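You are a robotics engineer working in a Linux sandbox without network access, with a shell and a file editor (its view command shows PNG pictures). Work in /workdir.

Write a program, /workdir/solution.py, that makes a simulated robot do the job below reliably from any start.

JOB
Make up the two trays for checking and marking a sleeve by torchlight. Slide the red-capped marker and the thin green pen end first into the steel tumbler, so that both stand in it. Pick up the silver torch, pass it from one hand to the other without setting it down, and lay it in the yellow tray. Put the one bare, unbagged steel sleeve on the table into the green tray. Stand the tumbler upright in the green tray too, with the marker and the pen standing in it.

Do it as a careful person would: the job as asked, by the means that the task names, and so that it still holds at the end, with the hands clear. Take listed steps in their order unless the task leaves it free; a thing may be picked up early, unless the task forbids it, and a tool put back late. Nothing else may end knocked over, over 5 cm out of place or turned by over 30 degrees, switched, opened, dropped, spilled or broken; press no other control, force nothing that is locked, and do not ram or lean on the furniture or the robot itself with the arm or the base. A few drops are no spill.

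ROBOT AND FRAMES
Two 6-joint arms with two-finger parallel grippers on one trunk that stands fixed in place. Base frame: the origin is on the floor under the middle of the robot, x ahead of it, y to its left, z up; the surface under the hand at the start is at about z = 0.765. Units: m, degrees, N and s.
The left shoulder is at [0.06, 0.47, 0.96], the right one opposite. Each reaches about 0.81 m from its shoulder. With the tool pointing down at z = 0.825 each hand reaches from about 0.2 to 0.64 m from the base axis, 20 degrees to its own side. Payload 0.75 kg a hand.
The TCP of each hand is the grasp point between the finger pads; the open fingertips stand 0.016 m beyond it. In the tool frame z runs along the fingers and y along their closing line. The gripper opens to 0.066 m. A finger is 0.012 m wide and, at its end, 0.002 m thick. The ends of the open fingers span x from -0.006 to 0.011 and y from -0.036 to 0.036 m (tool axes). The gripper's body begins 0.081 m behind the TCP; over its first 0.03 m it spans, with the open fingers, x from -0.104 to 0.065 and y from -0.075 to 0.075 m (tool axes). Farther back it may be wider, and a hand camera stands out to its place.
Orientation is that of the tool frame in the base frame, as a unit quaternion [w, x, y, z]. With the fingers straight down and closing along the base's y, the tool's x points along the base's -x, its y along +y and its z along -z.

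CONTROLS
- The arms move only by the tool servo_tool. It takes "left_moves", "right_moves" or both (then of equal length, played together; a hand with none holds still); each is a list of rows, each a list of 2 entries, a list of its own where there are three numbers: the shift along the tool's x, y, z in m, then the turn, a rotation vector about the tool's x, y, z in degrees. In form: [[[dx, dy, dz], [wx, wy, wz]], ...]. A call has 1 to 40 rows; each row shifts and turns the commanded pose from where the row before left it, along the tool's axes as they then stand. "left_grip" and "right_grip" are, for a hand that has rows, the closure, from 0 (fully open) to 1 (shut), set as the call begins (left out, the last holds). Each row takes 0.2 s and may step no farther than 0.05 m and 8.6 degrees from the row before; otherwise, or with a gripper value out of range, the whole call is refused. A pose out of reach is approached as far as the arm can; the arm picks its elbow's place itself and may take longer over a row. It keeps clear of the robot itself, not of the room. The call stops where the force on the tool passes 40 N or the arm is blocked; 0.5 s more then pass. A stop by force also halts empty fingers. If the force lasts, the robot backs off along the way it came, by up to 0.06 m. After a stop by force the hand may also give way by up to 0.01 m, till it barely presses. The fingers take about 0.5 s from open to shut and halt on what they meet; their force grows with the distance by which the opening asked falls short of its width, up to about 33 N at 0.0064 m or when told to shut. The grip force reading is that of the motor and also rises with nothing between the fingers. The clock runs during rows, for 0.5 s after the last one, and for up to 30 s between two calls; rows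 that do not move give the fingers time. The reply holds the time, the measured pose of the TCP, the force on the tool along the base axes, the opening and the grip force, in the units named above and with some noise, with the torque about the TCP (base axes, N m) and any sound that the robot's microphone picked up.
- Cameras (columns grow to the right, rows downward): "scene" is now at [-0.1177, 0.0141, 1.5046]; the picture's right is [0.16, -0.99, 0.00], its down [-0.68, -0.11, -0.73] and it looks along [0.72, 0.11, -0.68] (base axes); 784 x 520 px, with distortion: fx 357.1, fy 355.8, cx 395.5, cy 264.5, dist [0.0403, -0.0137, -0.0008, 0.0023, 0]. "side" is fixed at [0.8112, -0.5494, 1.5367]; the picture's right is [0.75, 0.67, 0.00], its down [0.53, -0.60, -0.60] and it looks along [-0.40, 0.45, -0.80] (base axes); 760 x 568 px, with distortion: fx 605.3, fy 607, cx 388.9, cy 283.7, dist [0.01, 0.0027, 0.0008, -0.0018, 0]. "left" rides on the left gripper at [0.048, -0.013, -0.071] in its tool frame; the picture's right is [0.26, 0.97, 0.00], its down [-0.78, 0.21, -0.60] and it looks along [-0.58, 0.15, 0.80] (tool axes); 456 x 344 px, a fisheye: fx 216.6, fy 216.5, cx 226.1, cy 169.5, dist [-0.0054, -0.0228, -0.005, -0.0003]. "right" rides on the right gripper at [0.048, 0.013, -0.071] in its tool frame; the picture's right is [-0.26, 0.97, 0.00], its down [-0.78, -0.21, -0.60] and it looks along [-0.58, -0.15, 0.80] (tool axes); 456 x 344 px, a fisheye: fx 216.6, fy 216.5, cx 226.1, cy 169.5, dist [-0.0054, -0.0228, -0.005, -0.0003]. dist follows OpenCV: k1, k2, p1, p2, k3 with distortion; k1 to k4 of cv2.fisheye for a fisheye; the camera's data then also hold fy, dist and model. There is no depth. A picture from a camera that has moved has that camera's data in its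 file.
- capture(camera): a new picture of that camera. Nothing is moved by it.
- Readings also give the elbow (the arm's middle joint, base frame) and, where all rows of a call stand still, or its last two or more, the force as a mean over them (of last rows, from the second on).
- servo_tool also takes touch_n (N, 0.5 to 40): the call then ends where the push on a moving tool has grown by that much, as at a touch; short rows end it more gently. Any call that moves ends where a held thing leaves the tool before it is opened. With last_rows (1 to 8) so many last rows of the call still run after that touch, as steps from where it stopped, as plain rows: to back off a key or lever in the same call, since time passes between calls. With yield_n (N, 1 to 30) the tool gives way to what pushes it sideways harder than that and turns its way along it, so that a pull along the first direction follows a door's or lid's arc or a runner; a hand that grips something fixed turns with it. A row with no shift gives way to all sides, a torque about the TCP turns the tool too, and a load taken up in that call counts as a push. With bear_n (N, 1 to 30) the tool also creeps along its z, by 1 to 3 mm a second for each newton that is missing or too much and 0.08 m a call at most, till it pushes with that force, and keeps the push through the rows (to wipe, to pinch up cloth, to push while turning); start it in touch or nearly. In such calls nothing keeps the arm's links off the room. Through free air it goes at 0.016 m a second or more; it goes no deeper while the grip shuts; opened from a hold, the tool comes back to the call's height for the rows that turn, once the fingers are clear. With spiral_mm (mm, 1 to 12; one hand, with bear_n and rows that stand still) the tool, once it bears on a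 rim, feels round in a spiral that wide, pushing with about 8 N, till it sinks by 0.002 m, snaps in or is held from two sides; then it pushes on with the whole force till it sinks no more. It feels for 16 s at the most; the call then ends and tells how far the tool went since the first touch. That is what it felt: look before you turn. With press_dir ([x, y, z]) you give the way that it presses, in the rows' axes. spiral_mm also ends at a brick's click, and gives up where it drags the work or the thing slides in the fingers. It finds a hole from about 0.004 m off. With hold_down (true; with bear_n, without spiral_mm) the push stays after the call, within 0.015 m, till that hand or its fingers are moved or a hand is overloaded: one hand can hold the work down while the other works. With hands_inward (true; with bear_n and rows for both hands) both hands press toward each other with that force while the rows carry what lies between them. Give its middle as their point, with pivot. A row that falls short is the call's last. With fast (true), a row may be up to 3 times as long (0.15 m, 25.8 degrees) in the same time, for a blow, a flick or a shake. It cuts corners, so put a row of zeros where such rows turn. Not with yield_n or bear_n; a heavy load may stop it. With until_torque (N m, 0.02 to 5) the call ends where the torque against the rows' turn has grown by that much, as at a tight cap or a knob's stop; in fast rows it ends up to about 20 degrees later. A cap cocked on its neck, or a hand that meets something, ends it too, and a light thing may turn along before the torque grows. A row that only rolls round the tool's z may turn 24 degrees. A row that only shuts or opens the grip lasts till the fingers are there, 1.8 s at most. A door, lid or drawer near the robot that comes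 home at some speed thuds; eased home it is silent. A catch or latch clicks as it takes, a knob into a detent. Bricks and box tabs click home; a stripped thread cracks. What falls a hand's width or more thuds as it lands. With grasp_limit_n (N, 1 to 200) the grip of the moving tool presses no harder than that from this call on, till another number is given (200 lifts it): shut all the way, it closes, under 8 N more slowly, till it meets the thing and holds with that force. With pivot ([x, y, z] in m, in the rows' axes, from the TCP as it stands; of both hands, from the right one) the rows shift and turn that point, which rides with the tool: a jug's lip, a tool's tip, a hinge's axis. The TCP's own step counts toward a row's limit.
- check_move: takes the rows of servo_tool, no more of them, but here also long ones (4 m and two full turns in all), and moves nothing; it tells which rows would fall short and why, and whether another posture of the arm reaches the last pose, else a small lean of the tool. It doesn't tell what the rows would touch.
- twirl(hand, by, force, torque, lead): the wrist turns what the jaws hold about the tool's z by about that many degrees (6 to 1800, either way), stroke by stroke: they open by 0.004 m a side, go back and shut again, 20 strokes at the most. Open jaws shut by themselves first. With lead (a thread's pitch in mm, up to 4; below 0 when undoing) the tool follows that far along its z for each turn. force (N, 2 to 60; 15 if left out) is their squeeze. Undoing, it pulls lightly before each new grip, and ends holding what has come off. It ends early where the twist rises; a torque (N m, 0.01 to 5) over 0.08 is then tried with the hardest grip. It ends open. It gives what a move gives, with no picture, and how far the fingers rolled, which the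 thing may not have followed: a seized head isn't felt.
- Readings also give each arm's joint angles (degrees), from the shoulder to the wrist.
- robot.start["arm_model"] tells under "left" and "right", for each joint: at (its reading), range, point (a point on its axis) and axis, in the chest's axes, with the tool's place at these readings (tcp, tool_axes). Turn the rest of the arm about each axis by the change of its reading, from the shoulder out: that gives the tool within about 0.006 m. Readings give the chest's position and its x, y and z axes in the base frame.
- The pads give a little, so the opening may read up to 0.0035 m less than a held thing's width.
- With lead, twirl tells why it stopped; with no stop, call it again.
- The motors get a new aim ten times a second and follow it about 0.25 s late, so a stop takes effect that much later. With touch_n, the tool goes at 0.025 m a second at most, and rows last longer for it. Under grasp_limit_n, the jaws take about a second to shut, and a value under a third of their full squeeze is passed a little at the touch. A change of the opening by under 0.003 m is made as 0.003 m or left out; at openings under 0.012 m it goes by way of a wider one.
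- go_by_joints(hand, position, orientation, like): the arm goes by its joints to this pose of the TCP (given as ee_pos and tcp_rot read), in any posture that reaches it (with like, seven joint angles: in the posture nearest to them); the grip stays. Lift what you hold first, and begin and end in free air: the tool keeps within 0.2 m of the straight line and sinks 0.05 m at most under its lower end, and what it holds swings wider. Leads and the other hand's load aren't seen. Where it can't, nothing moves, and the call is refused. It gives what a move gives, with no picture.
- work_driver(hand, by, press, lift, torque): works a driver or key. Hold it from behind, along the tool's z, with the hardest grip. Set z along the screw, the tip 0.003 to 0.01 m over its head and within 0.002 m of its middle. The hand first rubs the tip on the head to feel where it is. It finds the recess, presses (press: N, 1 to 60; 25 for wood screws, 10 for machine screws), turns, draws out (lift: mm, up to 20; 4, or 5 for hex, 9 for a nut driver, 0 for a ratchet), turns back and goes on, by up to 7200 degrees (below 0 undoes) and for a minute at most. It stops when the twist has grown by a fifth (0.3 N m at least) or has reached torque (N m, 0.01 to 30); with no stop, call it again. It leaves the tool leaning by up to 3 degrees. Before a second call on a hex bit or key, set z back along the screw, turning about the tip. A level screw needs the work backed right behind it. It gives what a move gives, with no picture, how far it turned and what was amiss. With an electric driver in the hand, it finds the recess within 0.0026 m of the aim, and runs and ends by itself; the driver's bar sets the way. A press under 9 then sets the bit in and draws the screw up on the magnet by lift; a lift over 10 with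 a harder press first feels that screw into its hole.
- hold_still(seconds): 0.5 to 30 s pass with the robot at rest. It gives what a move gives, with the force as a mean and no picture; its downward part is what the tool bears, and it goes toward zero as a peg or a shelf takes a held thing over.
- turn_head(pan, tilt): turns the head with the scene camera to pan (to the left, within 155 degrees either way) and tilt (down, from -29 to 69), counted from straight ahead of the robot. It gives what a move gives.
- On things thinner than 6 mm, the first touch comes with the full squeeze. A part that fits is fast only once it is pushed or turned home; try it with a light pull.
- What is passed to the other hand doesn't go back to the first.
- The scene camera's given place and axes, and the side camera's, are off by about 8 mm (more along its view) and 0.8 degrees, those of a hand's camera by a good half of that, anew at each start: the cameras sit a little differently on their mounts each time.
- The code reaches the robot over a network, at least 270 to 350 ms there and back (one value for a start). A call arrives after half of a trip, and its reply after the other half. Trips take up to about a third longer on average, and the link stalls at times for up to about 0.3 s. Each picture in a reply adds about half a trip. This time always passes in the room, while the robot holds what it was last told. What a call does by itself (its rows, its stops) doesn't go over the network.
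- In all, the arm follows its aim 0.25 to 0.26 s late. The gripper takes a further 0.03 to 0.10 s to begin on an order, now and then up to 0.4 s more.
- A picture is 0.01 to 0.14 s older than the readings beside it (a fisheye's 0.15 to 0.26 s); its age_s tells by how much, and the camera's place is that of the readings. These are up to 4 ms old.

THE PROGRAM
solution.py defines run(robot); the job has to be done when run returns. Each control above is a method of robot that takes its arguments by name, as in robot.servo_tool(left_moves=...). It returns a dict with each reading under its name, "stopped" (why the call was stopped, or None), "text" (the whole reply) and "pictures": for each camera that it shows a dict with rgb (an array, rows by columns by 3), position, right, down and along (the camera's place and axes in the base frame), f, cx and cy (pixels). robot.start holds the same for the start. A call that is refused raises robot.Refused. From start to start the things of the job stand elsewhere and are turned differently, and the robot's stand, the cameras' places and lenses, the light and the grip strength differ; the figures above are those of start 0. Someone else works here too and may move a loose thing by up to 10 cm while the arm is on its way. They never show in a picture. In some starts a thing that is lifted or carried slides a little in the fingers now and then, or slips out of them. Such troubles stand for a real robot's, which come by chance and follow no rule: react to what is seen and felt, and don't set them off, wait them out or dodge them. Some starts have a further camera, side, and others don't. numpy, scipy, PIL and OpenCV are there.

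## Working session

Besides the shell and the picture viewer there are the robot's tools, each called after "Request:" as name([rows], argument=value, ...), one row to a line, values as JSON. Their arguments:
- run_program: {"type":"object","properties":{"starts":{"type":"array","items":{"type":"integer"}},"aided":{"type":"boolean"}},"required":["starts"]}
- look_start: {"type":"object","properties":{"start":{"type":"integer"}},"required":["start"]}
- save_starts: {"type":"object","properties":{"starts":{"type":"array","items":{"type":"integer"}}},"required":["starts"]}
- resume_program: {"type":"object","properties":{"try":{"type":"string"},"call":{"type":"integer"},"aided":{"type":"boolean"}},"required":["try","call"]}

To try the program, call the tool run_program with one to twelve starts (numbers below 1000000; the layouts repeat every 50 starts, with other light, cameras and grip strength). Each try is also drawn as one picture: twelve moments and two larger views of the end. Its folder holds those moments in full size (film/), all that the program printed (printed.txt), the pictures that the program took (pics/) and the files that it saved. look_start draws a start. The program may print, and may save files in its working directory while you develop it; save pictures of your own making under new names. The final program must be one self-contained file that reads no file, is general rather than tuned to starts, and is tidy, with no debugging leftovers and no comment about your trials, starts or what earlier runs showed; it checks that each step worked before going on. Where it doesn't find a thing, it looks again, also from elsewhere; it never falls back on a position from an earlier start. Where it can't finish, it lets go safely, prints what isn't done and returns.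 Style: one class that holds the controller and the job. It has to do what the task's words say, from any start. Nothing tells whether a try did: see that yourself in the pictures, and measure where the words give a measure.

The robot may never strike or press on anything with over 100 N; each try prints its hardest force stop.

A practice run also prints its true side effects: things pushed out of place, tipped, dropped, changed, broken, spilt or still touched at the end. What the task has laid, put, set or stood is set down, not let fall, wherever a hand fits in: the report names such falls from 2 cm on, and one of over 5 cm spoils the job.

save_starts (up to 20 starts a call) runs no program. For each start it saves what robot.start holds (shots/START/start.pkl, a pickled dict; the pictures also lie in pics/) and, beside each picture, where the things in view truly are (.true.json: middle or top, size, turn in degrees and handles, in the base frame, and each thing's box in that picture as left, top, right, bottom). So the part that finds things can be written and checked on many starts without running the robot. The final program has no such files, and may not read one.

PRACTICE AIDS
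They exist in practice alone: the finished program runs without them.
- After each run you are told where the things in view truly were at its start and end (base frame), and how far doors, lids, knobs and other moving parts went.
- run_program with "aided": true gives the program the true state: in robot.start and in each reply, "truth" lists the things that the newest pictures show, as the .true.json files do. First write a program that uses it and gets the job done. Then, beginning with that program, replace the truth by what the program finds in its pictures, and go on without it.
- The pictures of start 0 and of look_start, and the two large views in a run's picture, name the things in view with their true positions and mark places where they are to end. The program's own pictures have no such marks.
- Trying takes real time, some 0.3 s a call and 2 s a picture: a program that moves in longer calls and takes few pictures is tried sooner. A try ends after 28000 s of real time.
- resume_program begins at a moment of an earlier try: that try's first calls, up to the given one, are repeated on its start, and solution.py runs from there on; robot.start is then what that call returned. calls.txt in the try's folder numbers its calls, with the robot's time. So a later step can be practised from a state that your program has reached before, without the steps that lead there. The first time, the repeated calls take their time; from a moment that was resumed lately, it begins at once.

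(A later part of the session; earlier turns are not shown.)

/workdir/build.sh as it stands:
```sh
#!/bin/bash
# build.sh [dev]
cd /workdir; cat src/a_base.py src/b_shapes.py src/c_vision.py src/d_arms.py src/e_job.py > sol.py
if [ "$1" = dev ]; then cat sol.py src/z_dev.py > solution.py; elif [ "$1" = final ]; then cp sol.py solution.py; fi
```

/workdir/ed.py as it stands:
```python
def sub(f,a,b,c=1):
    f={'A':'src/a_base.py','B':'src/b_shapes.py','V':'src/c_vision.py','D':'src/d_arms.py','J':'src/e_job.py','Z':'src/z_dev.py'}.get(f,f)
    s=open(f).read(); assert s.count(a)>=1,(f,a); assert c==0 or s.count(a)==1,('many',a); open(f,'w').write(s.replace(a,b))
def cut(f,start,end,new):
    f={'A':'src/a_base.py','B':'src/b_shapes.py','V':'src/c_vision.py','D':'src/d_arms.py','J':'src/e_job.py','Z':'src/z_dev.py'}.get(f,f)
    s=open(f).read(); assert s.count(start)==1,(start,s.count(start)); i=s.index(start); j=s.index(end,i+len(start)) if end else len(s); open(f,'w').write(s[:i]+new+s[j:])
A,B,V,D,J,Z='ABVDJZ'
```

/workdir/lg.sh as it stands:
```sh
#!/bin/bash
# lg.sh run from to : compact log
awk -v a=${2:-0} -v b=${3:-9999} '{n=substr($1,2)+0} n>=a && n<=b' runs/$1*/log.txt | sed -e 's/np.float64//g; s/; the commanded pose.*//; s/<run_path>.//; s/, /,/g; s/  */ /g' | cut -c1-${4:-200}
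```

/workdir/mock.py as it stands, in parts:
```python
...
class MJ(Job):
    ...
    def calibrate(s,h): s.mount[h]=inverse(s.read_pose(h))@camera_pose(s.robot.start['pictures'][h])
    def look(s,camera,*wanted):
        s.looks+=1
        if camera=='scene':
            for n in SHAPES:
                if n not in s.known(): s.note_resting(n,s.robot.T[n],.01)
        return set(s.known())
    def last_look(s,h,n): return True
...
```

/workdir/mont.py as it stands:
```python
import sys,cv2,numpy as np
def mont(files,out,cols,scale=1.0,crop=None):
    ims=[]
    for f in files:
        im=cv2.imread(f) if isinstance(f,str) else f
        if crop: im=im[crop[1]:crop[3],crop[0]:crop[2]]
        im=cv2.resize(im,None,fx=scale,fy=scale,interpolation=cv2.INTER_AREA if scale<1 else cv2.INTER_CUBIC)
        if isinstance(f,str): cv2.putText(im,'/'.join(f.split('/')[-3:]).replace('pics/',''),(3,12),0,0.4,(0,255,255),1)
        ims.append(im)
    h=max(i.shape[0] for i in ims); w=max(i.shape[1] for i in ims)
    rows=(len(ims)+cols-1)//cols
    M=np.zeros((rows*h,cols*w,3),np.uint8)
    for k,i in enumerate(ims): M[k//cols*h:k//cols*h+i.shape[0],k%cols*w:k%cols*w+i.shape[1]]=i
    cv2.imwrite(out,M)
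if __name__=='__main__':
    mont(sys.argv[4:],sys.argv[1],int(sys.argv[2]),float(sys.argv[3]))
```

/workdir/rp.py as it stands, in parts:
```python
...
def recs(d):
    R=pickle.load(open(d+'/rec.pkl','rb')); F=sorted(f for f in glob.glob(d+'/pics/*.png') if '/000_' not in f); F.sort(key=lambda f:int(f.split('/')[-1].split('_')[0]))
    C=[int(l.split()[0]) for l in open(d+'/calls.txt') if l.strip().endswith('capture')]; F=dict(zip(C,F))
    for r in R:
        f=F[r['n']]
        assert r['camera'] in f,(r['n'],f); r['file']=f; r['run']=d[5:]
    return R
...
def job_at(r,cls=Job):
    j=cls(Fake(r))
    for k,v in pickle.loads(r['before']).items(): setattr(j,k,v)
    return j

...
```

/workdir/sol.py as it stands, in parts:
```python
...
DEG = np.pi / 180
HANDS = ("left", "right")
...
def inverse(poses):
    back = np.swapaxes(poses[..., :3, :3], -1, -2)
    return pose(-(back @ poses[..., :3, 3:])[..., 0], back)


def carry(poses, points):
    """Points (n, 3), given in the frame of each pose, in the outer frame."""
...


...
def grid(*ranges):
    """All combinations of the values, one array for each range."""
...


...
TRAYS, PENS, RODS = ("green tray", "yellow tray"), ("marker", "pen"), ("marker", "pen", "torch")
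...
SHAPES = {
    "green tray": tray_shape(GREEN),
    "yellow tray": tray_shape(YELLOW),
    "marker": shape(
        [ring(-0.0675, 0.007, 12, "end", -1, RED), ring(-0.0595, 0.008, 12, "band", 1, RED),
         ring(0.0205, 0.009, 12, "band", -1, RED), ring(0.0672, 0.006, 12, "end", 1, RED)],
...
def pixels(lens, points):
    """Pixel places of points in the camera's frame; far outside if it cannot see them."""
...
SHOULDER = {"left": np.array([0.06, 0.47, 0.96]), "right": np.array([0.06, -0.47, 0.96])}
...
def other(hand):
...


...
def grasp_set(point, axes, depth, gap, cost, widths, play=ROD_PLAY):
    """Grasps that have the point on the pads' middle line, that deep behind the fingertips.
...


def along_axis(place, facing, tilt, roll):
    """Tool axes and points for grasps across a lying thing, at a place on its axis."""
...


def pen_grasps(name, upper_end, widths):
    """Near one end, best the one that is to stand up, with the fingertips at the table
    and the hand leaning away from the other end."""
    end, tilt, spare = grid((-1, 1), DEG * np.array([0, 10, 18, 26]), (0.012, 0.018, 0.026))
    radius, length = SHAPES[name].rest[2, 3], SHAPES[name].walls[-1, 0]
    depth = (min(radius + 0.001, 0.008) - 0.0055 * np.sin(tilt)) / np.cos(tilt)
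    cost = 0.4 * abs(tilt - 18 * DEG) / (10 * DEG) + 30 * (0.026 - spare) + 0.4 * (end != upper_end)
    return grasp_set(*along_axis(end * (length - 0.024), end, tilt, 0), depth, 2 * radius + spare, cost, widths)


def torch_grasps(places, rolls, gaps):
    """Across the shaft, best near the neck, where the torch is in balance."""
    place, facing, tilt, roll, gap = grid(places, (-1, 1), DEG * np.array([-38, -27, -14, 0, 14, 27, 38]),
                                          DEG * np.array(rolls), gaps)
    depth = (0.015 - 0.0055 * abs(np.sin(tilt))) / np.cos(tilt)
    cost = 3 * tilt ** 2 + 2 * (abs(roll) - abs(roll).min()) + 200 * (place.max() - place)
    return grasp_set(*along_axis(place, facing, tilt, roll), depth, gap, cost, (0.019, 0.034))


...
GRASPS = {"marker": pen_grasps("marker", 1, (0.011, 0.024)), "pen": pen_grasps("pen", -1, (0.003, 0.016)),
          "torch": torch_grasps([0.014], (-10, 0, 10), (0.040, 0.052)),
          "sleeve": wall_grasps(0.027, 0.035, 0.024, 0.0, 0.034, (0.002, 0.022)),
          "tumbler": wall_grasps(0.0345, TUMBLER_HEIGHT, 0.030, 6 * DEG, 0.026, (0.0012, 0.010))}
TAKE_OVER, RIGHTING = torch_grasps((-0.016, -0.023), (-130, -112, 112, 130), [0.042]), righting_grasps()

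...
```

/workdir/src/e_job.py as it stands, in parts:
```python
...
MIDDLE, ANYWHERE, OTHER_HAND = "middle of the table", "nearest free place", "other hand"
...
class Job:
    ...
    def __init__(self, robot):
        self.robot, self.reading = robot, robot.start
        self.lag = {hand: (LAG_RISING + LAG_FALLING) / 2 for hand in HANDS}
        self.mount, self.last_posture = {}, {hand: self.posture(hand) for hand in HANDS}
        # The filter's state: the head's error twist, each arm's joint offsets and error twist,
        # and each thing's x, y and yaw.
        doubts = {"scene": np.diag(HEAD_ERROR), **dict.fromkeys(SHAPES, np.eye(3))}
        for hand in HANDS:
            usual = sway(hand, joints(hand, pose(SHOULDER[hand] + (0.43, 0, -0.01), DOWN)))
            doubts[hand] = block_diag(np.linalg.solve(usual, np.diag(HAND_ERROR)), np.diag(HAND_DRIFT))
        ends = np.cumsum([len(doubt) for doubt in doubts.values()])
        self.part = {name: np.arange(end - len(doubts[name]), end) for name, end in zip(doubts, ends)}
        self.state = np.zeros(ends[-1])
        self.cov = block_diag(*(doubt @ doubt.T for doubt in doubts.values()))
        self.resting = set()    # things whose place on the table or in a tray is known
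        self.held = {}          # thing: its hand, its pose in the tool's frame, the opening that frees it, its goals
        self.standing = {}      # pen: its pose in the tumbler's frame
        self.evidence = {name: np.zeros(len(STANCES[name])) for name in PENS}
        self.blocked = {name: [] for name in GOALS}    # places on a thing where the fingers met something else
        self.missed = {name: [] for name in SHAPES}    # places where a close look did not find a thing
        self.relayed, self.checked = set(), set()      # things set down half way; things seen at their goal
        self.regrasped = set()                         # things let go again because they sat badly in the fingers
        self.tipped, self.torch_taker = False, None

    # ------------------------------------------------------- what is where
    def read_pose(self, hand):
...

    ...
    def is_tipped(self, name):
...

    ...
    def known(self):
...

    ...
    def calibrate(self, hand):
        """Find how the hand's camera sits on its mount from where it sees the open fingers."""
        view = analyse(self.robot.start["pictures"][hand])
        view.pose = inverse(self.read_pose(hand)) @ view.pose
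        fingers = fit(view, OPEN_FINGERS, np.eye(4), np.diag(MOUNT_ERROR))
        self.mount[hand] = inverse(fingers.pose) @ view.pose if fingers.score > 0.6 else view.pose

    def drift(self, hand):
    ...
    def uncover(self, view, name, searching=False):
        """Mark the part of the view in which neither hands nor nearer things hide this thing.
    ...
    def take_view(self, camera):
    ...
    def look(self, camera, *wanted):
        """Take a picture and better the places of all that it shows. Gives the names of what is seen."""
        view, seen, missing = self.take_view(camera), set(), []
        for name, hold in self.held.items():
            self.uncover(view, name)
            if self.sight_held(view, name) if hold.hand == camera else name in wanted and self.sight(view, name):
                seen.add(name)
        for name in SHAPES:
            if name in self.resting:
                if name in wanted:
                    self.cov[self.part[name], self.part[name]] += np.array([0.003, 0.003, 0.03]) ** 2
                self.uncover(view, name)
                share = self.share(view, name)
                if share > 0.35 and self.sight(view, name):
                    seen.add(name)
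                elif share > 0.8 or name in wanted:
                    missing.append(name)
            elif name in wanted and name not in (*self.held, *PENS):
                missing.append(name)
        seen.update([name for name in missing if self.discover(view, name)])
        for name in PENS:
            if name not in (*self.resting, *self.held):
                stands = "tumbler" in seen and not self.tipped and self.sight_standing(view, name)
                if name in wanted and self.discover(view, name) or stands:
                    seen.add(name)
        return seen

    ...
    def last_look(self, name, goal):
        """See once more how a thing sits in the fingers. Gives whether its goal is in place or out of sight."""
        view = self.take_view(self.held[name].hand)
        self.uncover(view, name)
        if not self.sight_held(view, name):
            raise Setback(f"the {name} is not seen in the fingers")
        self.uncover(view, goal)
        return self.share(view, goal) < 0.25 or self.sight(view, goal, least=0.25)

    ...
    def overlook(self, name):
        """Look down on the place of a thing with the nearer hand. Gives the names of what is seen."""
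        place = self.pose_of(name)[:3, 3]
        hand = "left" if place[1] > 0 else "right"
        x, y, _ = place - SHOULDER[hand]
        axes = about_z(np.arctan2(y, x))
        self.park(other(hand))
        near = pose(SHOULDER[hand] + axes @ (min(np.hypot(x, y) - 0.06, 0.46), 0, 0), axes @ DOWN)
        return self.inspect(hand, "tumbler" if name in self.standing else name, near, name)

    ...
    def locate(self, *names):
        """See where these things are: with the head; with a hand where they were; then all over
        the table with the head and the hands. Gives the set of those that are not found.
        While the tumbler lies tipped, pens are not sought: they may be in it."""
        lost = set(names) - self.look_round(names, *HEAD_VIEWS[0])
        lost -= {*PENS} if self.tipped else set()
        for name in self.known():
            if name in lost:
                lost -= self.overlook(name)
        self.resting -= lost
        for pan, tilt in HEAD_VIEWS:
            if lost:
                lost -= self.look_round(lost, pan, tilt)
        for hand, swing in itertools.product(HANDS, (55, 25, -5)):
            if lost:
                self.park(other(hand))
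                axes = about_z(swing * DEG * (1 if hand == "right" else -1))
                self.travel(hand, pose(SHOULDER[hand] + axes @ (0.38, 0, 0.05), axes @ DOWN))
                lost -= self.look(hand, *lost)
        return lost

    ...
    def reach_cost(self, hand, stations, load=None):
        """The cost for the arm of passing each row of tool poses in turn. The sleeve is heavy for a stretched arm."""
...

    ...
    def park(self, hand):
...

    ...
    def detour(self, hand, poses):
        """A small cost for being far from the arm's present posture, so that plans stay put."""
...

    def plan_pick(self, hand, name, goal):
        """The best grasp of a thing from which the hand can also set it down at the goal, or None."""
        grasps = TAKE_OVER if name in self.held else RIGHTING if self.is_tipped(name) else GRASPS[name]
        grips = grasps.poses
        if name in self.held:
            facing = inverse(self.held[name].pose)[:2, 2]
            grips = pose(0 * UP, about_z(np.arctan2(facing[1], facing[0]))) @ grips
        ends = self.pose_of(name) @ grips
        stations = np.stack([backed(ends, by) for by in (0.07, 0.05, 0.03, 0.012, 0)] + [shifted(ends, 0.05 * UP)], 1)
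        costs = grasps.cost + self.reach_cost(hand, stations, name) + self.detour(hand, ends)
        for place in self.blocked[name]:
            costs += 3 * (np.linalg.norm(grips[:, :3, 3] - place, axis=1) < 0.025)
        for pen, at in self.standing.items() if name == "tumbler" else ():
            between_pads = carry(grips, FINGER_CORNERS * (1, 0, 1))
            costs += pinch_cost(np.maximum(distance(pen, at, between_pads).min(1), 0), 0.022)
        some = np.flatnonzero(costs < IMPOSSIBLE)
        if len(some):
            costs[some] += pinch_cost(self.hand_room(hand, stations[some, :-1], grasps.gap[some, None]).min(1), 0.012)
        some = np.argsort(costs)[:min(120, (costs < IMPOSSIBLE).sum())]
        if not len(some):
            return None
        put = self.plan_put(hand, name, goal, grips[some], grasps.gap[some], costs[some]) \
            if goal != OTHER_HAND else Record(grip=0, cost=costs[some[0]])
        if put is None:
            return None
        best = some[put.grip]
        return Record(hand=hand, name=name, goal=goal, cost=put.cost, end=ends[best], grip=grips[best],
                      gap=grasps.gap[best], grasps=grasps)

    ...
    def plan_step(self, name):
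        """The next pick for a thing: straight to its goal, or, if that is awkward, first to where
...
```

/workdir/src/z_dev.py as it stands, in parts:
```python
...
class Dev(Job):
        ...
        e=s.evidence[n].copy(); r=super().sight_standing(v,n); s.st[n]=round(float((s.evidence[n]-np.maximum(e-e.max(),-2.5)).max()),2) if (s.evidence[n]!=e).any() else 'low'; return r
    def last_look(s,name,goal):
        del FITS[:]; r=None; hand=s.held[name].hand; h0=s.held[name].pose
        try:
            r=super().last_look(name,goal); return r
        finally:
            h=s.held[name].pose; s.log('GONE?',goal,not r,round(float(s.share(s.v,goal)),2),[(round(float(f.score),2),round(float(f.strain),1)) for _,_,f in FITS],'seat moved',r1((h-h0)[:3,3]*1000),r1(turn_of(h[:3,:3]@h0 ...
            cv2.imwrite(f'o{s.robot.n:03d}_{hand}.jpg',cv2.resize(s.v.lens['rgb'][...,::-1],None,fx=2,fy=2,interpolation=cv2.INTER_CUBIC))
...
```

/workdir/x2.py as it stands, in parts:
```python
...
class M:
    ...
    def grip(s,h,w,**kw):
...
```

```bash
cd /workdir; ./lg.sh 029_start133 4 24 170 | grep -v -E "\] (sleeve|green tray|torch) (ok|MISS)" | head -60; ls runs/029_start133/o0*.jpg | head -8
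```

```text
[4] LOOK scene ('green tray','yellow tray') d [-2.6,-0.4,5.5] e [-0.3,-0.7,0.2]
[4] yellow tray ok [(0.74,1.0,1.2),(0.75,1.0,3.3),(0.74,1.0,4.9),(0.74,1.0,0.8)] 
[4] marker ok [(0.66,1.0,1.1),(0.67,1.0,4.4),(0.67,1.0,2.7),(0.67,1.0,0.4)] low est-true [9.7,1.0,0.0] tilt 0
[4] tumbler ok [(0.53,1.0,0.2),(0.27,1.0,0.5),(0.25,1.0,0.0),(0.63,1.0,0.1)] est-true [13.4,5.7,-0.5] tilt 0
[4] pen ok [(0.52,1.0,0.3),(0.53,1.0,3.0),(0.52,1.0,3.1),(0.53,1.0,0.4)] low est-true [10.3,0.2,0.0] tilt 0
[4] ===== marker 58 21 9.9
[5] LOOK scene ('marker','tumbler') d [-3.7,0.0,7.0] e [-0.5,-0.7,0.3]
[5] yellow tray ok [(0.77,1.0,0.8)] 
[5] marker ok [(0.72,1.0,0.6)] est-true [11.3,-0.0,0.0] tilt 0
[5] tumbler ok [(0.65,1.0,0.5)] est-true [14.2,5.9,-0.5] tilt 0
[5] pen ok [(0.53,1.0,0.4)] est-true [10.9,-0.5,0.0] tilt 0
[5] plan_pick left marker tumbler None
[5] plan_pick right marker tumbler None
[5] plan_pick left marker middle of the table None
[5] plan_pick right marker middle of the table (14.22,'gap',0.044,'z',[0.29,0.33,-0.9],'x',[0.59,0.67,0.44])
[5] plan_pick right marker middle of the table (14.22,'gap',0.044,'z',[0.29,0.33,-0.9],'x',[0.59,0.67,0.44])
[6] travel right [0.409,-0.22,0.916] err [-2.7,-2.3,-15.4] [-0.4,2.4,-0.2] q [32.0,8.0,116.0,15.0,34.0,153.0] F [-3.4,-3.6,4.1] w 0.066 0.0
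[7] LOOK right ('marker',) d [9.9,-3.9,6.4] e [4.2,2.6,-3.1]
[7] marker ok [(0.67,1.0,2.0)] est-true [3.0,-0.9,0.0] tilt 0
[7] pen ok [(0.52,1.0,2.2)] est-true [6.1,-0.8,0.0] tilt 0
[7] plan_pick right marker middle of the table (11.62,'gap',0.044,'z',[0.0,0.0,-1.0],'x',[-0.69,-0.72,0.0])
[8] travel right [0.43,-0.06,0.847] err [1.8,-0.1,1.4] [-0.1,-0.3,0.1] q [51.0,47.0,57.0,-7.0,75.0,5.0] F [-13.2,-18.7,-1.0] w 0.066 0.0
[9] LOOK right ('marker',) d [4.3,-3.6,2.4] e [4.2,4.5,-1.0]
[9] yellow tray ok [(0.72,0.69,1.3)] est-true [10.9,-2.2,0.5] tilt 0
[9] marker ok [(0.79,0.99,1.6)] est-true [4.7,-0.6,0.0] tilt 0
[9] pen ok [(0.65,0.78,0.5)] est-true [6.1,-1.1,0.0] tilt 0
[9] plan_pick right marker middle of the table None
[9] RECOVER the right hand finds no grasp of the marker
[10] grip right 0.066 -> 0.066 0.0 F [-14.3,-17.8,-0.3]
[11] slide right [0.431,-0.059,0.899] err [-0.9,-0.3,-5.0] [-0.5,0.3,0.4] q [51.0,45.0,53.0,-7.0,82.0,5.0] F [-1.9,-2.7,-9.3] w 0.066 0.0
[12] travel right [0.28,-0.47,1.06] err [-4.9,1.6,5.7] [0.7,-1.3,-0.2] q [3.0,-28.0,116.0,-6.0,91.0,3.0] F [11.1,1.9,4.0] w 0.066 0.0
[13] LOOK scene ('marker','tumbler') d [-6.8,2.9,7.8] e [-0.3,-0.6,-0.4]
[13] yellow tray ok [(0.78,1.0,0.8)] 
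[13] marker ok [(0.72,1.0,0.8)] est-true [4.4,-1.3,0.0] tilt 0
[13] tumbler ok [(0.66,1.0,0.6)] est-true [11.5,1.6,-0.5] tilt 0
[13] pen ok [(0.53,1.0,0.3)] est-true [6.2,-1.1,0.0] tilt 0
[13] plan_pick left marker tumbler None
[13] plan_pick right marker tumbler None
[13] plan_pick left marker middle of the table None
[13] plan_pick right marker middle of the table (13.78,'gap',0.044,'z',[0.0,0.0,-1.0],'x',[-0.68,-0.74,0.0])
[13] plan_pick right marker middle of the table (13.78,'gap',0.044,'z',[0.0,0.0,-1.0],'x',[-0.68,-0.74,0.0])
[14] travel right [0.431,-0.1,0.932] err [1.0,-3.3,-9.4] [-0.1,0.8,-0.1] q [47.0,37.0,62.0,-6.0,82.0,0.0] F [-15.4,-15.9,-2.4] w 0.066 0.0
[15] LOOK right ('marker',) d [2.3,-2.7,4.8] e [4.6,3.8,-0.6]
[15] yellow tray ok [(0.78,1.0,1.4)] est-true [11.3,-1.3,0.5] tilt 0
[15] marker ok [(0.84,1.0,1.3)] est-true [5.5,-0.8,0.0] tilt 0
[15] pen ok [(0.61,0.79,1.0)] est-true [6.7,-0.6,0.0] tilt 0
[15] plan_pick right marker middle of the table None
[15] RECOVER the right hand finds no grasp of the marker
[16] grip right 0.066 -> 0.066 0.1 F [-12.5,-14.6,-1.3]
[17] slide right [0.432,-0.103,0.976] err [-1.5,0.3,-4.9] [-0.5,0.4,0.0] q [47.0,37.0,54.0,-6.0,91.0,0.0] F [-3.4,-4.8,-9.2] w 0.066 0.1
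[18] travel right [0.28,-0.47,1.06] err [0.4,-1.4,7.3] [0.3,-1.5,-0.0] q [2.0,-27.0,115.0,-6.0,91.0,3.0] F [10.0,3.3,5.4] w 0.066 0.0
[19] LOOK scene ('marker','tumbler') d [-5.9,3.1,8.3] e [-0.3,-0.5,-0.4]
[19] yellow tray ok [(0.78,1.0,0.9)] 
[19] marker ok [(0.72,1.0,0.7)] est-true [4.9,-0.7,0.0] tilt 0
[19] tumbler ok [(0.65,1.0,0.5)] est-true [11.3,2.4,-0.5] tilt 0
[19] pen ok [(0.53,1.0,0.3)] est-true [6.6,-0.6,0.0] tilt 0
[19] plan_pick left marker tumbler None
[19] plan_pick right marker tumbler None
[19] plan_pick left marker middle of the table None
[19] plan_pick right marker middle of the table None
runs/029_start133/o004_scene.jpg
runs/029_start133/o005_scene.jpg
runs/029_start133/o007_right.jpg
runs/029_start133/o009_right.jpg
runs/029_start133/o013_scene.jpg
runs/029_start133/o015_right.jpg
runs/029_start133/o019_scene.jpg
runs/029_start133/o021_right.jpg
```

```bash
cd /workdir; python mont.py v/a.png 2 0.7 runs/029_start133/o009_right.jpg runs/029_start133/o015_right.jpg; grep -n "pen\b" runs/029_start133/log.txt | head -3 | cut -c1-100; python - <<'EOF'
from rp import *
r=[r for r in recs('runs/029_start133') if r['n']==19][0]
print({k:(t['centre'],t['yaw']) for k,t in r['truth'].items()})
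EOF
```

```text
8:[4]      pen ok [(0.52, 1.0, 0.3), (0.53, 1.0, 3.0), (0.52, 1.0, 3.1), (0.53, 1.0, 0.4)] low est-t
17:[5]      pen ok [(0.53, 1.0, 0.4)]  est-true [10.9, -0.5, 0.0] tilt 0
26:[7]      pen ok [(0.52, 1.0, 2.2)]  est-true [6.1, -0.8, 0.0] tilt 0
{'marker': ([0.435, -0.093, 0.774], 47.0), 'pen': ([0.355, 0.047, 0.77], 157.0), 'torch': ([0.41, 0.344, 0.787], 135.0), 'sleeve': ([0.355, 0.173, 0.782], -107.0), 'tumbler': ([0.646, 0.248, 0.814], 13.0), 'green tray': ([0.56, 0.42, 0.782], 90.0)}
```

View /workdir/v/a.png

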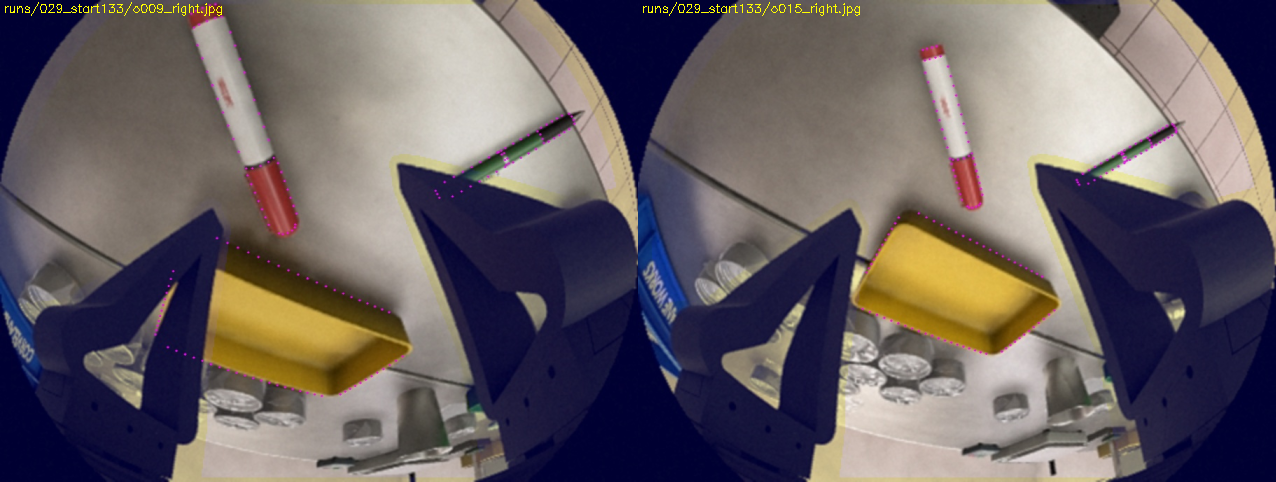

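```bash
cd /workdir; F='\] (sleeve|green tray|torch|yellow tray) (ok|MISS)'; n=$(grep -m1 "RECOVER" runs/029_start150/log.txt | sed 's/^\[\([0-9]*\).*/\1/'); ./lg.sh 029_start150 $((n-10)) $((n+50)) 170 | grep -v -E "$F" | grep -v -E "plan_pick (left|right) tumbler (green tray|middle of the table) None|travel right .0.28" | head -90
```

```text
[120] LOOK scene ('sleeve','green tray') d [-27.0,5.4,12.9] e [0.4,0.1,0.5]
[120] marker ok [] 6.87 est-true [3.4,-1.9,-3.4] tilt 101
[120] tumbler ok [(0.63,1.0,0.8)] est-true [3.1,-0.7,-0.5] tilt 0
[120] pen MISS [] 1.03 est-true [32.5,-10.2,4.3] tilt 101
[120] ===== tumbler 772 65 323.5
[121] LOOK scene ('tumbler','green tray') d [-27.3,6.2,12.4] e [0.3,0.0,0.4]
[121] marker ok [] 6.86 est-true [3.9,-1.9,-3.4] tilt 101
[121] tumbler ok [(0.62,1.0,0.8)] est-true [3.5,-0.7,-0.5] tilt 0
[121] pen MISS [] 0.97 est-true [32.9,-10.2,4.3] tilt 101
[121] plan_pick right tumbler middle of the table (6.35,'gap',0.026,'z',[0.51,0.44,-0.74],'x',[-0.45,-0.59,-0.67])
[121] plan_pick right tumbler middle of the table (6.35,'gap',0.026,'z',[0.51,0.44,-0.74],'x',[-0.45,-0.59,-0.67])
[122] travel right [0.557,-0.132,0.965] err [1.0,-0.7,-12.9] [-0.4,1.5,0.0] q [31.0,26.0,83.0,15.0,30.0,-26.0] F [-14.2,-10.5,-0.2] w 0.0659 0.0
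[123] LOOK right ('tumbler',) d [-0.0,2.1,-2.4] e [-2.3,-1.5,1.4]
[123] marker ok [] 7.81 est-true [-3.3,-5.1,-1.3] tilt 101
[123] tumbler ok [(0.57,1.0,1.0)] est-true [3.0,-2.1,-0.5] tilt 0
[123] pen MISS [] 1.97 est-true [-8.4,-7.1,5.5] tilt 101
[123] plan_pick right tumbler middle of the table (9.1,'gap',0.026,'z',[0.51,0.44,-0.74],'x',[-0.45,-0.59,-0.67])
[124] travel right [0.56,-0.096,0.942] err [0.5,-0.4,0.1] [0.1,0.2,0.2] q [35.0,31.0,78.0,11.0,29.0,-20.0] F [-13.7,-10.8,1.0] w 0.0659 0.1
[125] LOOK right ('tumbler',) d [-0.0,2.2,-2.6] e [-2.3,-1.8,1.4]
[125] marker ok [] 8.4 est-true [-3.8,-4.7,-1.3] tilt 101
[125] tumbler ok [(0.54,1.0,0.9)] est-true [2.6,-1.7,-0.5] tilt 0
[125] pen ok [] 2.38 est-true [-6.9,1.7,3.0] tilt 101
[125] plan_pick right tumbler middle of the table (9.47,'gap',0.026,'z',[0.51,0.44,-0.74],'x',[-0.45,-0.59,-0.67])
[126] grip right 0.026 -> 0.0259 0.0 F [-11.5,-7.7,1.4]
[127] travel right [0.597,-0.097,0.905] err [-0.9,0.4,2.5] [0.3,-0.3,0.1] q [33.0,39.0,71.0,14.0,29.0,-24.0] F [-16.5,-9.2,3.8] w 0.0259 0.1
[128] slide right [0.615,-0.082,0.88] err [-0.3,-2.0,-4.0] [-0.2,0.3,0.1] q [33.0,46.0,63.0,13.0,30.0,-23.0] F [-19.8,-13.7,1.5] w 0.0259 0.0
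[129] slide right [0.633,-0.067,0.854] err [-0.5,0.4,-0.1] [-0.2,0.3,-0.0] q [33.0,54.0,52.0,12.0,33.0,-21.0] F [-22.0,-14.1,1.7] w 0.0259 0.1
[129] pressed right [0.633,-0.067,0.854] err [-0.5,0.4,-0.1] [-0.2,0.3,-0.0] q [33.0,54.0,52.0,12.0,33.0,-21.0] F [-22.0,-14.1,1.7] w 0.0259 0.1
[130] grip right 0 -> 0.0 25.7 F [-8.7,-5.6,3.0]
[130] RECOVER the right hand closed to 0.000 m on the tumbler
[131] grip right 0.02 -> 0.0198 0.0 F [2.5,1.4,3.4]
[132] slide right [0.607,-0.087,0.889] err [-0.3,-0.7,-5.9] [-0.3,0.2,0.0] q [33.0,44.0,66.0,13.0,30.0,-23.0] F [21.4,14.4,-4.6] w 0.0198 0.0
[134] grip right 0.066 -> 0.0659 0.0 F [11.3,-0.5,5.0]
[135] LOOK scene ('tumbler','green tray') d [-27.8,6.7,12.0] e [0.3,-0.0,0.5]
[135] marker ok [] 6.32 est-true [4.0,-2.6,-1.3] tilt 99
[135] tumbler ok [(0.23,1.0,2.5),(0.58,1.0,0.7),(0.57,1.0,2.2),(0.58,1.0,0.3)] est-true [6.3,-1.6,-0.5] tilt 0
[135] pen MISS [] 0.76 est-true [-2.3,0.7,3.5] tilt 95
[135] plan_pick right tumbler middle of the table (18.99,'gap',0.026,'z',[0.58,0.54,-0.61],'x',[0.35,0.5,0.79])
[135] plan_pick right tumbler middle of the table (18.99,'gap',0.026,'z',[0.58,0.54,-0.61],'x',[0.35,0.5,0.79])
[136] travel right [0.619,-0.147,0.942] err [-1.3,1.2,-12.5] [0.2,1.3,0.1] q [25.0,34.0,80.0,45.0,21.0,123.0] F [-14.7,-7.6,3.1] w 0.0659 0.1
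[137] LOOK right ('tumbler',) d [1.2,2.1,-1.5] e [-1.7,-1.1,2.3]
[137] marker ok [] 6.38 est-true [3.5,-5.9,-1.3] tilt 99
[137] tumbler ok [(0.67,1.0,1.1)] est-true [5.8,-4.9,-0.5] tilt 0
[137] pen MISS [] 1.7 est-true [-7.1,0.9,4.9] tilt 95
[137] plan_pick right tumbler middle of the table (18.68,'gap',0.026,'z',[0.58,0.54,-0.61],'x',[-0.35,-0.5,-0.79])
[139] travel right [0.63,-0.141,0.895] err [-0.2,1.1,0.3] [-0.2,0.1,0.2] q [28.0,46.0,57.0,9.0,46.0,-23.0] F [-18.3,-8.7,0.9] w 0.0659 0.1
[140] LOOK right ('tumbler',) d [3.7,-1.9,-1.9] e [-2.3,-1.5,1.2]
[140] marker ok [] 9.35 est-true [3.2,-7.3,-1.3] tilt 99
[140] tumbler ok [(0.46,1.0,1.0)] est-true [5.3,-6.2,-0.5] tilt 0
[140] pen ok [] 3.57 est-true [-7.7,-0.6,4.9] tilt 95
[140] plan_pick right tumbler middle of the table (17.89,'gap',0.026,'z',[0.58,0.55,-0.61],'x',[-0.35,-0.51,-0.79])
[141] grip right 0.026 -> 0.0259 0.0 F [-11.4,-6.6,1.5]
[142] travel right [0.627,-0.105,0.898] err [-0.5,-2.3,-6.8] [-0.7,0.6,-0.1] q [29.0,42.0,74.0,39.0,17.0,-51.0] F [20.6,10.2,-5.9] w 0.0259 0.1
[143] slide right [0.647,-0.086,0.877] err [0.5,-0.0,6.3] [0.3,-0.3,-0.1] q [30.0,48.0,64.0,35.0,19.0,-45.0] F [-19.2,-9.7,3.4] w 0.0259 0.2
[144] slide right [0.667,-0.067,0.856] err [1.0,-0.7,0.7] [0.1,-0.4,0.1] q [31.0,57.0,51.0,29.0,22.0,-40.0] F [-22.0,-12.6,5.2] w 0.0262 0.5
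[145] pressed right [0.667,-0.067,0.856] err [1.3,0.2,0.3] [0.0,-0.3,0.2] q [31.0,58.0,50.0,29.0,22.0,-39.0] F [-23.1,-12.3,3.4] w 0.0262 0.2
[146] grip right 0 -> 0.0122 33.1 F [-4.6,-3.4,5.6]
[146] RECOVER the right hand closed to 0.012 m on the tumbler
[147] grip right 0.032 -> 0.032 0.1 F [1.3,-0.6,3.1]
[148] slide right [0.64,-0.094,0.887] err [-2.3,-1.1,-8.8] [-0.2,0.6,0.3] q [30.0,46.0,69.0,41.0,17.0,-53.0] F [20.2,10.4,-7.4] w 0.032 0.1
[150] grip right 0.066 -> 0.0659 0.1 F [11.0,0.4,3.8]
[151] LOOK scene ('tumbler','green tray') d [-28.2,7.6,10.6] e [0.3,-0.1,0.4]
[151] marker ok [] 7.49 est-true [4.8,8.1,-3.7] tilt 97
[151] tumbler ok [(0.6,1.0,2.5)] est-true [7.6,-3.1,-0.5] tilt 0
[151] pen MISS [] 1.4 est-true [-5.3,-8.5,3.9] tilt 107
[151] plan_pick right tumbler middle of the table (22.0,'gap',0.026,'z',[0.58,0.54,-0.61],'x',[-0.35,-0.51,-0.79])
[151] plan_pick right tumbler middle of the table (22.0,'gap',0.026,'z',[0.58,0.54,-0.61],'x',[-0.35,-0.51,-0.79])
[152] travel right [0.576,-0.142,0.947] err [-1.9,1.5,-10.7] [0.1,1.3,0.1] q [31.0,33.0,71.0,9.0,44.0,-22.0] F [-16.1,-9.4,0.6] w 0.0659 0.0
[153] LOOK right ('tumbler',) d [2.7,-0.8,-2.1] e [-2.6,-1.5,1.4]
[153] marker ok [] 8.13 est-true [2.3,7.7,-3.7] tilt 97
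[153] tumbler ok [(0.51,1.0,1.1)] est-true [5.2,-3.5,-0.5] tilt 0
[153] pen ok [] 3.78 est-true [-0.8,-13.2,0.5] tilt 107
[153] plan_pick right tumbler middle of the table (20.96,'gap',0.026,'z',[0.58,0.54,-0.61],'x',[-0.35,-0.51,-0.79])
[154] travel right [0.623,-0.136,0.895] err [-1.0,0.7,-0.8] [-0.3,0.5,0.1] q [29.0,45.0,58.0,10.0,45.0,-24.0] F [-21.8,-11.7,-1.0] w 0.0659 0.1
[155] LOOK right ('tumbler',) d [3.2,-0.1,-3.1] e [-2.6,-1.3,1.1]
[155] marker ok [] 9.24 est-true [-4.0,-4.8,-1.3] tilt 97
[155] tumbler ok [(0.46,1.0,0.6)] est-true [4.2,-3.8,-0.5] tilt 0
[155] pen ok [] 5.1 est-true [-1.8,-13.5,0.5] tilt 107
[155] plan_pick right tumbler middle of the table (20.92,'gap',0.026,'z',[0.79,0.1,-0.61],'x',[0.61,-0.05,0.79])
[156] travel right [0.594,-0.128,0.891] err [0.7,0.8,1.0] [0.5,-0.5,0.3] q [40.0,37.0,82.0,-63.0,28.0,-88.0] F [-12.6,-10.1,4.0] w 0.0659 0.0
[157] LOOK right ('tumbler',) d [3.9,4.6,2.9] e [-2.0,-2.0,1.3]
[157] marker ok [] 7.96 est-true [-4.2,-4.9,-1.3] tilt 97
[157] tumbler ok [(0.58,1.0,0.2)] est-true [4.0,-3.8,-0.5] tilt 0
[157] pen ok [] 3.0 est-true [-2.0,-13.6,0.5] tilt 107
[157] plan_pick right tumbler middle of the table (20.59,'gap',0.026,'z',[0.79,0.1,-0.61],'x',[0.61,-0.05,0.79])
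[158] grip right 0.026 -> 0.0259 0.0 F [-11.5,-10.0,4.2]
[159] travel right [0.629,-0.128,0.894] err [-1.2,-0.8,-1.4] [-0.3,0.2,-0.2] q [38.0,42.0,72.0,-53.0,29.0,-100.0] F [-15.5,-11.8,3.5] w 0.0259 0.1
[160] slide right [0.657,-0.125,0.872] err [1.0,-0.4,-0.4] [0.1,0.3,-0.1] q [36.0,50.0,63.0,-48.0,29.0,-107.0] F [-17.2,-12.4,2.7] w 0.0259 0.1
[161] slide right [0.685,-0.121,0.851] err [0.6,2.5,6.5] [0.5,-0.6,0.1] q [35.0,57.0,52.0,-44.0,30.0,-112.0] F [-20.1,-13.4,5.2] w 0.0259 0.1
[162] pressed right [0.685,-0.121,0.851] err [1.5,2.1,6.4] [0.5,-0.7,0.1] q [35.0,57.0,51.0,-44.0,30.0,-112.0] F [-9.2,-7.0,3.0] w 0.0259 0.1
```

```bash
cd /workdir; F='\] (sleeve|green tray|torch|yellow tray|pen|tumbler) (ok|MISS)'; n=$(grep -m1 "RECOVER" runs/029_start139/log.txt | sed 's/^\[\([0-9]*\).*/\1/'); ./lg.sh 029_start139 $((n-9)) $((n+6)) 170 | grep -v -E "$F" | grep -v -E "None|travel right .0.28"; grep -E "\] +pen " runs/029_start139/log.txt | tail -32 | awk '{print $1,$3,$5,$NF}' | tr '\n' ';'
```

```text
[4] LOOK scene ('green tray','yellow tray') d [-1.4,-1.0,1.6] e [0.1,-0.4,0.0]
[4] marker ok [(0.76,1.0,0.5),(0.76,1.0,4.4),(0.7,1.0,6.0),(0.75,1.0,0.1)] low est-true [0.3,10.5,0.0] tilt 0
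[4] ===== marker 58 23 10.4
[5] LOOK scene ('marker','tumbler') d [-1.6,-1.4,1.9] e [0.2,-0.4,-0.0]
[5] marker ok [(0.78,1.0,0.5)] est-true [0.0,10.6,0.0] tilt 0
[5] plan_pick left marker tumbler (5.03,'gap',0.036,'z',[-0.04,-0.31,-0.95],'x',[-0.11,-0.94,0.31])
[5] plan_pick left marker tumbler (5.03,'gap',0.036,'z',[-0.04,-0.31,-0.95],'x',[-0.11,-0.94,0.31])
[6] travel left [0.462,0.058,0.925] err [0.6,0.8,-7.3] [0.1,1.2,0.2] q [-35.0,36.0,72.0,-40.0,60.0,-101.0] F [-12.3,9.6,1.1] w 0.066 0.0
[7] LOOK left ('marker',) d [0.0,3.2,1.7] e [0.1,-0.3,0.5]
[7] marker ok [(0.81,1.0,1.1)] est-true [3.1,2.0,0.0] tilt 0
[7] plan_pick left marker tumbler (3.92,'gap',0.036,'z',[-0.04,-0.44,-0.9],'x',[-0.09,-0.89,0.44])
[8] travel left [0.461,0.034,0.84] err [-1.1,-1.0,-0.6] [-0.1,-0.2,-0.1] q [-36.0,45.0,76.0,-57.0,49.0,-83.0] F [2.5,-0.6,4.4] w 0.066 0.1
[9] LOOK left ('marker',) d [1.0,4.0,1.1] e [0.4,-0.2,0.7]
[9] marker ok [(0.76,1.0,0.9)] est-true [1.4,2.0,0.0] tilt 0
[9] plan_pick left marker tumbler (3.89,'gap',0.036,'z',[-0.04,-0.44,-0.9],'x',[-0.09,-0.89,0.44])
[10] slide left [0.458,0.021,0.813] err [1.9,-0.2,1.6] [-0.1,0.1,0.2] q [-42.0,51.0,61.0,-26.0,55.0,-113.0] F [-16.0,15.2,3.4] w 0.036 0.2
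[11] slide left [0.456,0.004,0.779] err [2.8,1.8,4.1] [-0.2,-0.2,0.2] q [-43.0,56.0,58.0,-26.0,53.0,-114.0] F [-13.8,17.1,9.1] w 0.0358 0.1
[12] pressed left [0.456,0.005,0.781] err [3.4,-0.7,1.7] [-0.6,-0.3,0.3] q [-43.0,56.0,58.0,-26.0,53.0,-114.0] F [4.2,-3.0,4.7] w 0.036 0.0
[13] grip left 0 -> 0.0 16.1 F [-2.2,3.3,4.8]
[13] RECOVER the left hand closed to 0.000 m on the marker
[14] grip left 0.02 -> 0.02 0.0 F [-11.9,11.0,0.5]
[15] slide left [0.46,0.027,0.828] err [-0.9,2.2,-8.5] [0.8,0.5,-0.4] q [-41.0,49.0,63.0,-26.0,56.0,-113.0] F [17.7,-17.5,-6.6] w 0.02 0.1
[16] travel left [0.28,0.47,1.06] err [-4.3,-0.0,4.6] [-0.9,-1.7,0.4] q [0.0,-28.0,115.0,-1.0,91.0,0.0] F [11.3,-1.2,4.1] w 0.02 0.0
[17] grip left 0.066 -> 0.066 0.0 F [-2.9,0.2,-2.7]
[18] LOOK scene ('marker','tumbler') d [-0.6,-5.7,2.4] e [0.1,-0.5,-0.3]
[18] marker ok [(-0.31,1.0,1.1),(0.82,1.0,0.6),(0.81,1.0,5.0),(0.82,1.0,0.1)] est-true [0.1,2.4,-1.0] tilt 54
[18] plan_pick left marker tumbler (4.08,'gap',0.044,'z',[-0.06,-0.3,-0.95],'x',[-0.17,-0.94,0.31])
[18] plan_pick left marker tumbler (4.08,'gap',0.044,'z',[-0.06,-0.3,-0.95],'x',[-0.17,-0.94,0.31])
[19] travel left [0.439,0.047,0.925] err [-0.7,0.4,-8.4] [0.2,1.2,-0.2] q [-43.0,41.0,58.0,-17.0,74.0,-119.0] F [-14.5,14.9,-1.3] w 0.066 0.1
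[168] MISS 0.17 83;[170] MISS 0.25 83;[172] MISS 0.69 83;[179] MISS 0.0 106;[181] MISS 0.08 105;[183] MISS 0.0 115;[189] MISS 0.0 108;[194] MISS 1.15 107;[195] MISS 1.0, 107;[197] MISS 0.98 107;[199] MISS 0.89 107;[201] MISS 1.0, 107;[203] MISS 0.98, 107;[205] MISS 0.62 107;[207] MISS est-true 107;[209] MISS 0.28 107;[211] MISS est-true 107;[214] MISS est-true 107;[216] MISS est-true 107;[218] MISS 1.0, 107;[221] MISS 1.89 107;[223] MISS 0.95 107;[225] MISS 0.28 107;[227] MISS 1.0, 107;[229] MISS 0.76, 107;[231] MISS 0.7 107;[233] MISS est-true 107;[235] MISS 0.33 107;[237] MISS est-true 107;[240] MISS est-true 107;[242] MISS est-true 107;[244] MISS 1.0, 107;
```

```bash
cd /workdir; ls runs/029_start139/o19[4-9]* runs/029_start139/o2[0-2]* | tr '\n' ' '; python - <<'EOF'
import cv2,glob,numpy as np
from rp import *
R={r['n']:r for r in recs('runs/029_start139')}
T=[]
for n in (170,172,194,197,199,221,223):
    r=R[n]; u=pixels(r['pic'],carry(inverse(r['pose']),r['at']['tumbler'][None,:3,3]+[0,0,.1]))[0].astype(int); im=cv2.imread(r['file']); s=40 if r['camera']=='scene' else 70
    im=cv2.copyMakeBorder(im,s,s,s,s,cv2.BORDER_CONSTANT); c=cv2.resize(im[u[1]:u[1]+2*s,u[0]:u[0]+2*s],(320,320),interpolation=cv2.INTER_CUBIC); cv2.putText(c,str(n),(5,20),0,.6,(0,255,255),1); T.append(c)
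T.append(T[0]*0); cv2.imwrite('v/a.png',np.vstack([np.hstack(T[:4]),np.hstack(T[4:])]))
EOF
```

```text
runs/029_start139/o194_scene.jpg runs/029_start139/o195_scene.jpg runs/029_start139/o197_left.jpg runs/029_start139/o199_left.jpg runs/029_start139/o201_scene.jpg runs/029_start139/o203_scene.jpg runs/029_start139/o205_scene.jpg runs/029_start139/o207_left.jpg runs/029_start139/o209_left.jpg runs/029_start139/o211_left.jpg runs/029_start139/o214_right.jpg runs/029_start139/o216_right.jpg runs/029_start139/o218_right.jpg runs/029_start139/o221_scene.jpg runs/029_start139/o223_left.jpg runs/029_start139/o225_left.jpg runs/029_start139/o227_scene.jpg runs/029_start139/o229_scene.jpg 
```

View /workdir/v/a.png

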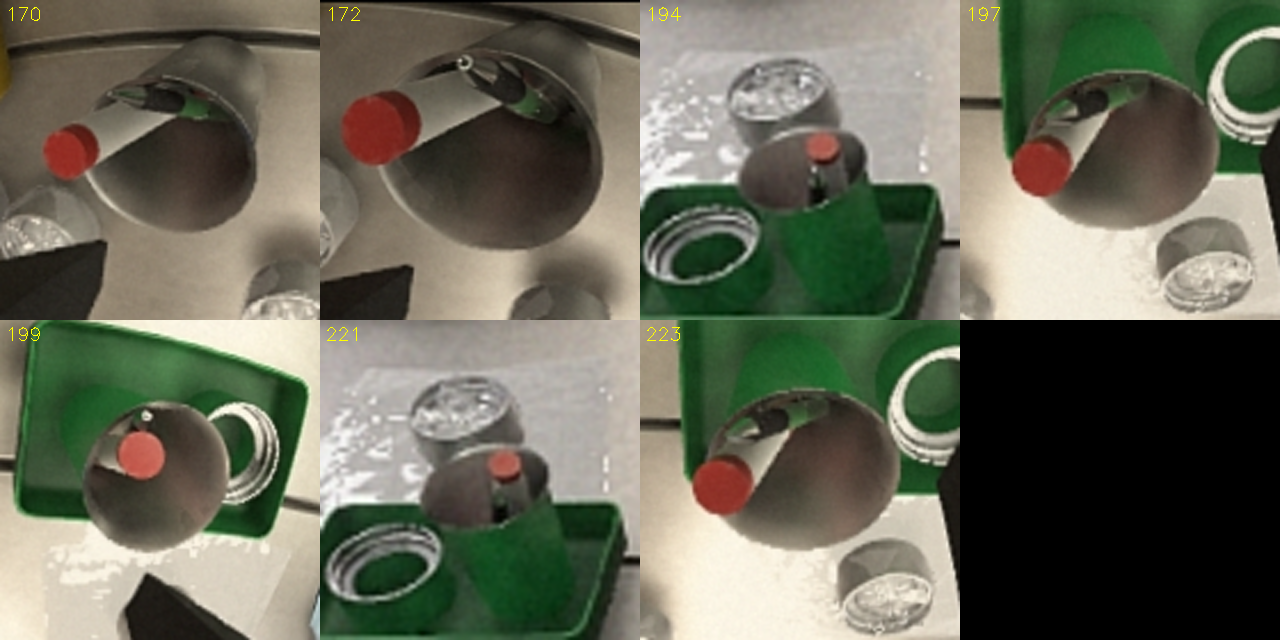

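```bash
cd /workdir; cat > e2.py <<'EOF'
from ed import *
cut(D,'def pen_grasps(','def torch_grasps','''def pen_grasps(name, upper_end, widths, tilts=(0, 10, 18, 26), insets=(0.024,)):
    """Near one end, best the one that is to stand up, with the fingertips at the table
    and the hand leaning away from the other end."""
    end, tilt, spare, inset = grid((-1, 1), DEG * np.array(tilts), (0.012, 0.018, 0.026), insets)
    radius, length = SHAPES[name].rest[2, 3], SHAPES[name].walls[-1, 0]
    depth = (min(radius + 0.001, 0.008) - 0.0055 * abs(np.sin(tilt))) / np.cos(tilt)
    cost = 0.4 * abs(tilt - 18 * DEG) / (10 * DEG) + 30 * (0.026 - spare) + 0.4 * (end != upper_end)
    return grasp_set(*along_axis(end * (length - inset), end, tilt, 0), depth, 2 * radius + spare, cost, widths)


''')
sub(D,'''TAKE_OVER, RIGHTING = torch''','''# A pen that is only moved on the table may be held anywhere along it.
SHIFTING = {**GRASPS, **{name: pen_grasps(name, 1, GRASPS[name].widths, (-18, 0, 18), np.linspace(0.024, 0.112, 5))
                         for name in PENS}}
TAKE_OVER, RIGHTING = torch''')
sub(J,'''        grasps = TAKE_OVER if name in self.held else RIGHTING if self.is_tipped(name) else GRASPS[name]
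''','''        at_rest = SHIFTING if goal == MIDDLE else GRASPS
        grasps = TAKE_OVER if name in self.held else RIGHTING if self.is_tipped(name) else at_rest[name]
''')
sub(J,'''        costs = grasps.cost + self.reach_cost(hand, stations, name) + self.detour(hand, ends)
''','''        costs = grasps.cost + self.reach_cost(hand, stations, name) + self.detour(hand, ends) + 3 * (hand in self.blind)
''')
sub(J,'''        self.tipped, self.torch_taker = False, None
''','''        self.blind = set()                             # hands whose camera is washed out
        self.tipped, self.torch_taker = False, None
''')
sub(J,'''        view.pose = inverse(self.read_pose(hand)) @ view.pose
''','''        view.pose = inverse(self.read_pose(hand)) @ view.pose
        if np.percentile(view.lens["rgb"].min(2)[view.free > 0], 45) > 250:
            self.blind.add(hand)
''')
sub(J,'''        """Take a picture and better the places of all that it shows. Gives the names of what is seen."""
''','''        """Take a picture and better the places of all that it shows. Gives the names of what is seen.
        A blind hand has to trust what the other cameras have seen, and its touch."""
        if camera in self.blind:
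            return {*wanted, *self.held} & {*self.known()}
''')
sub(J,'''        view = self.take_view(self.held[name].hand)
        self.uncover(view, name)
        if not self.sight_held''','''        if self.held[name].hand in self.blind:
            return True
        view = self.take_view(self.held[name].hand)
        self.uncover(view, name)
        if not self.sight_held''')
sub(J,'''        """Look down on the place of a thing with the nearer hand. Gives the names of what is seen."""''','''        """Look down on the place of a thing with the nearer hand that sees. Gives the names of what is seen."""''')
sub(J,'''        hand = "left" if place[1] > 0 else "right"
        x, y, _''','''        hand = min(HANDS, key=lambda hand: (hand in self.blind, np.linalg.norm(place - SHOULDER[hand])))
        x, y, _''')
sub(J,'''            if lost:
                self.park(other(hand))''','''            if lost and hand not in self.blind:
                self.park(other(hand))''')
sub(Z,'''    def last_look(s,name,goal):
''','''    def last_look(s,name,goal):
        if s.held[name].hand in s.blind: return True
''')
sub(Z,'''    def look(s,camera,*wanted):
''','''    def look(s,camera,*wanted):
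        if camera in s.blind: return super().look(camera,*wanted)
''')
EOF
python e2.py; awk 'length>120' src/[a-e]*.py; ./build.sh; python - <<'EOF'
from rp import *
import time
r=[r for r in recs('runs/029_start133') if r['n']==19][0]
j=job_at(r); t=time.time(); p=j.plan_step('marker'); print(p.hand,p.goal,p.cost,p.end.round(2),p.grip[:3,3],time.time()-t)
EOF
python mock.py "range(0,20,2)" > m1.txt & python mock.py "range(1,20,2)" > m2.txt; wait; cat m1.txt m2.txt | grep -E ">M|Set|Trace" | cut -c1-200; ./build.sh dev
```

```text
right middle of the table 4.529105131499563 [[-0.68 -0.73  0.    0.44]
 [-0.73  0.68  0.   -0.09]
 [ 0.    0.   -1.    0.78]
 [ 0.    0.    0.    1.  ]] [-0.01  0.    0.  ] 0.2657608985900879
0 Rmar 3 | Rpen 4 | Ltor 0 | Rtor 4 h19 | Lsle 4 h59 | Rtum>M 10 | Ltum 1 h55 |  q 6 1 pen
2 Rmar>M 5 | Lmar 2 | Lpen 3 | Ltor 0 | Rtor 5 h140 | Lsle 2 h99 | Ltum 6 h56 |  q 10 1 marker
3 Rmar 2 | Rpen 3 | Ltor 0 | Rtor 3 h19 | Lsle 4 h59 | Rtum>M 8 | Ltum 1 h56 |  q 7 2 tumbler
5 Rmar 5 | Rpen>M 2 | Lpen 2 | Ltor 0 | Rtor 4 h39 | Lsle 3 h99 | Ltum 9 h59 |  q 8 1 marker
7 Rmar 3 | Rpen 4 | Ltor 1 | Rtor 3 h42 | Lsle 3 h99 | Rtum>M 9 | Ltum 0 h94 |  q 8 2 tumbler
```

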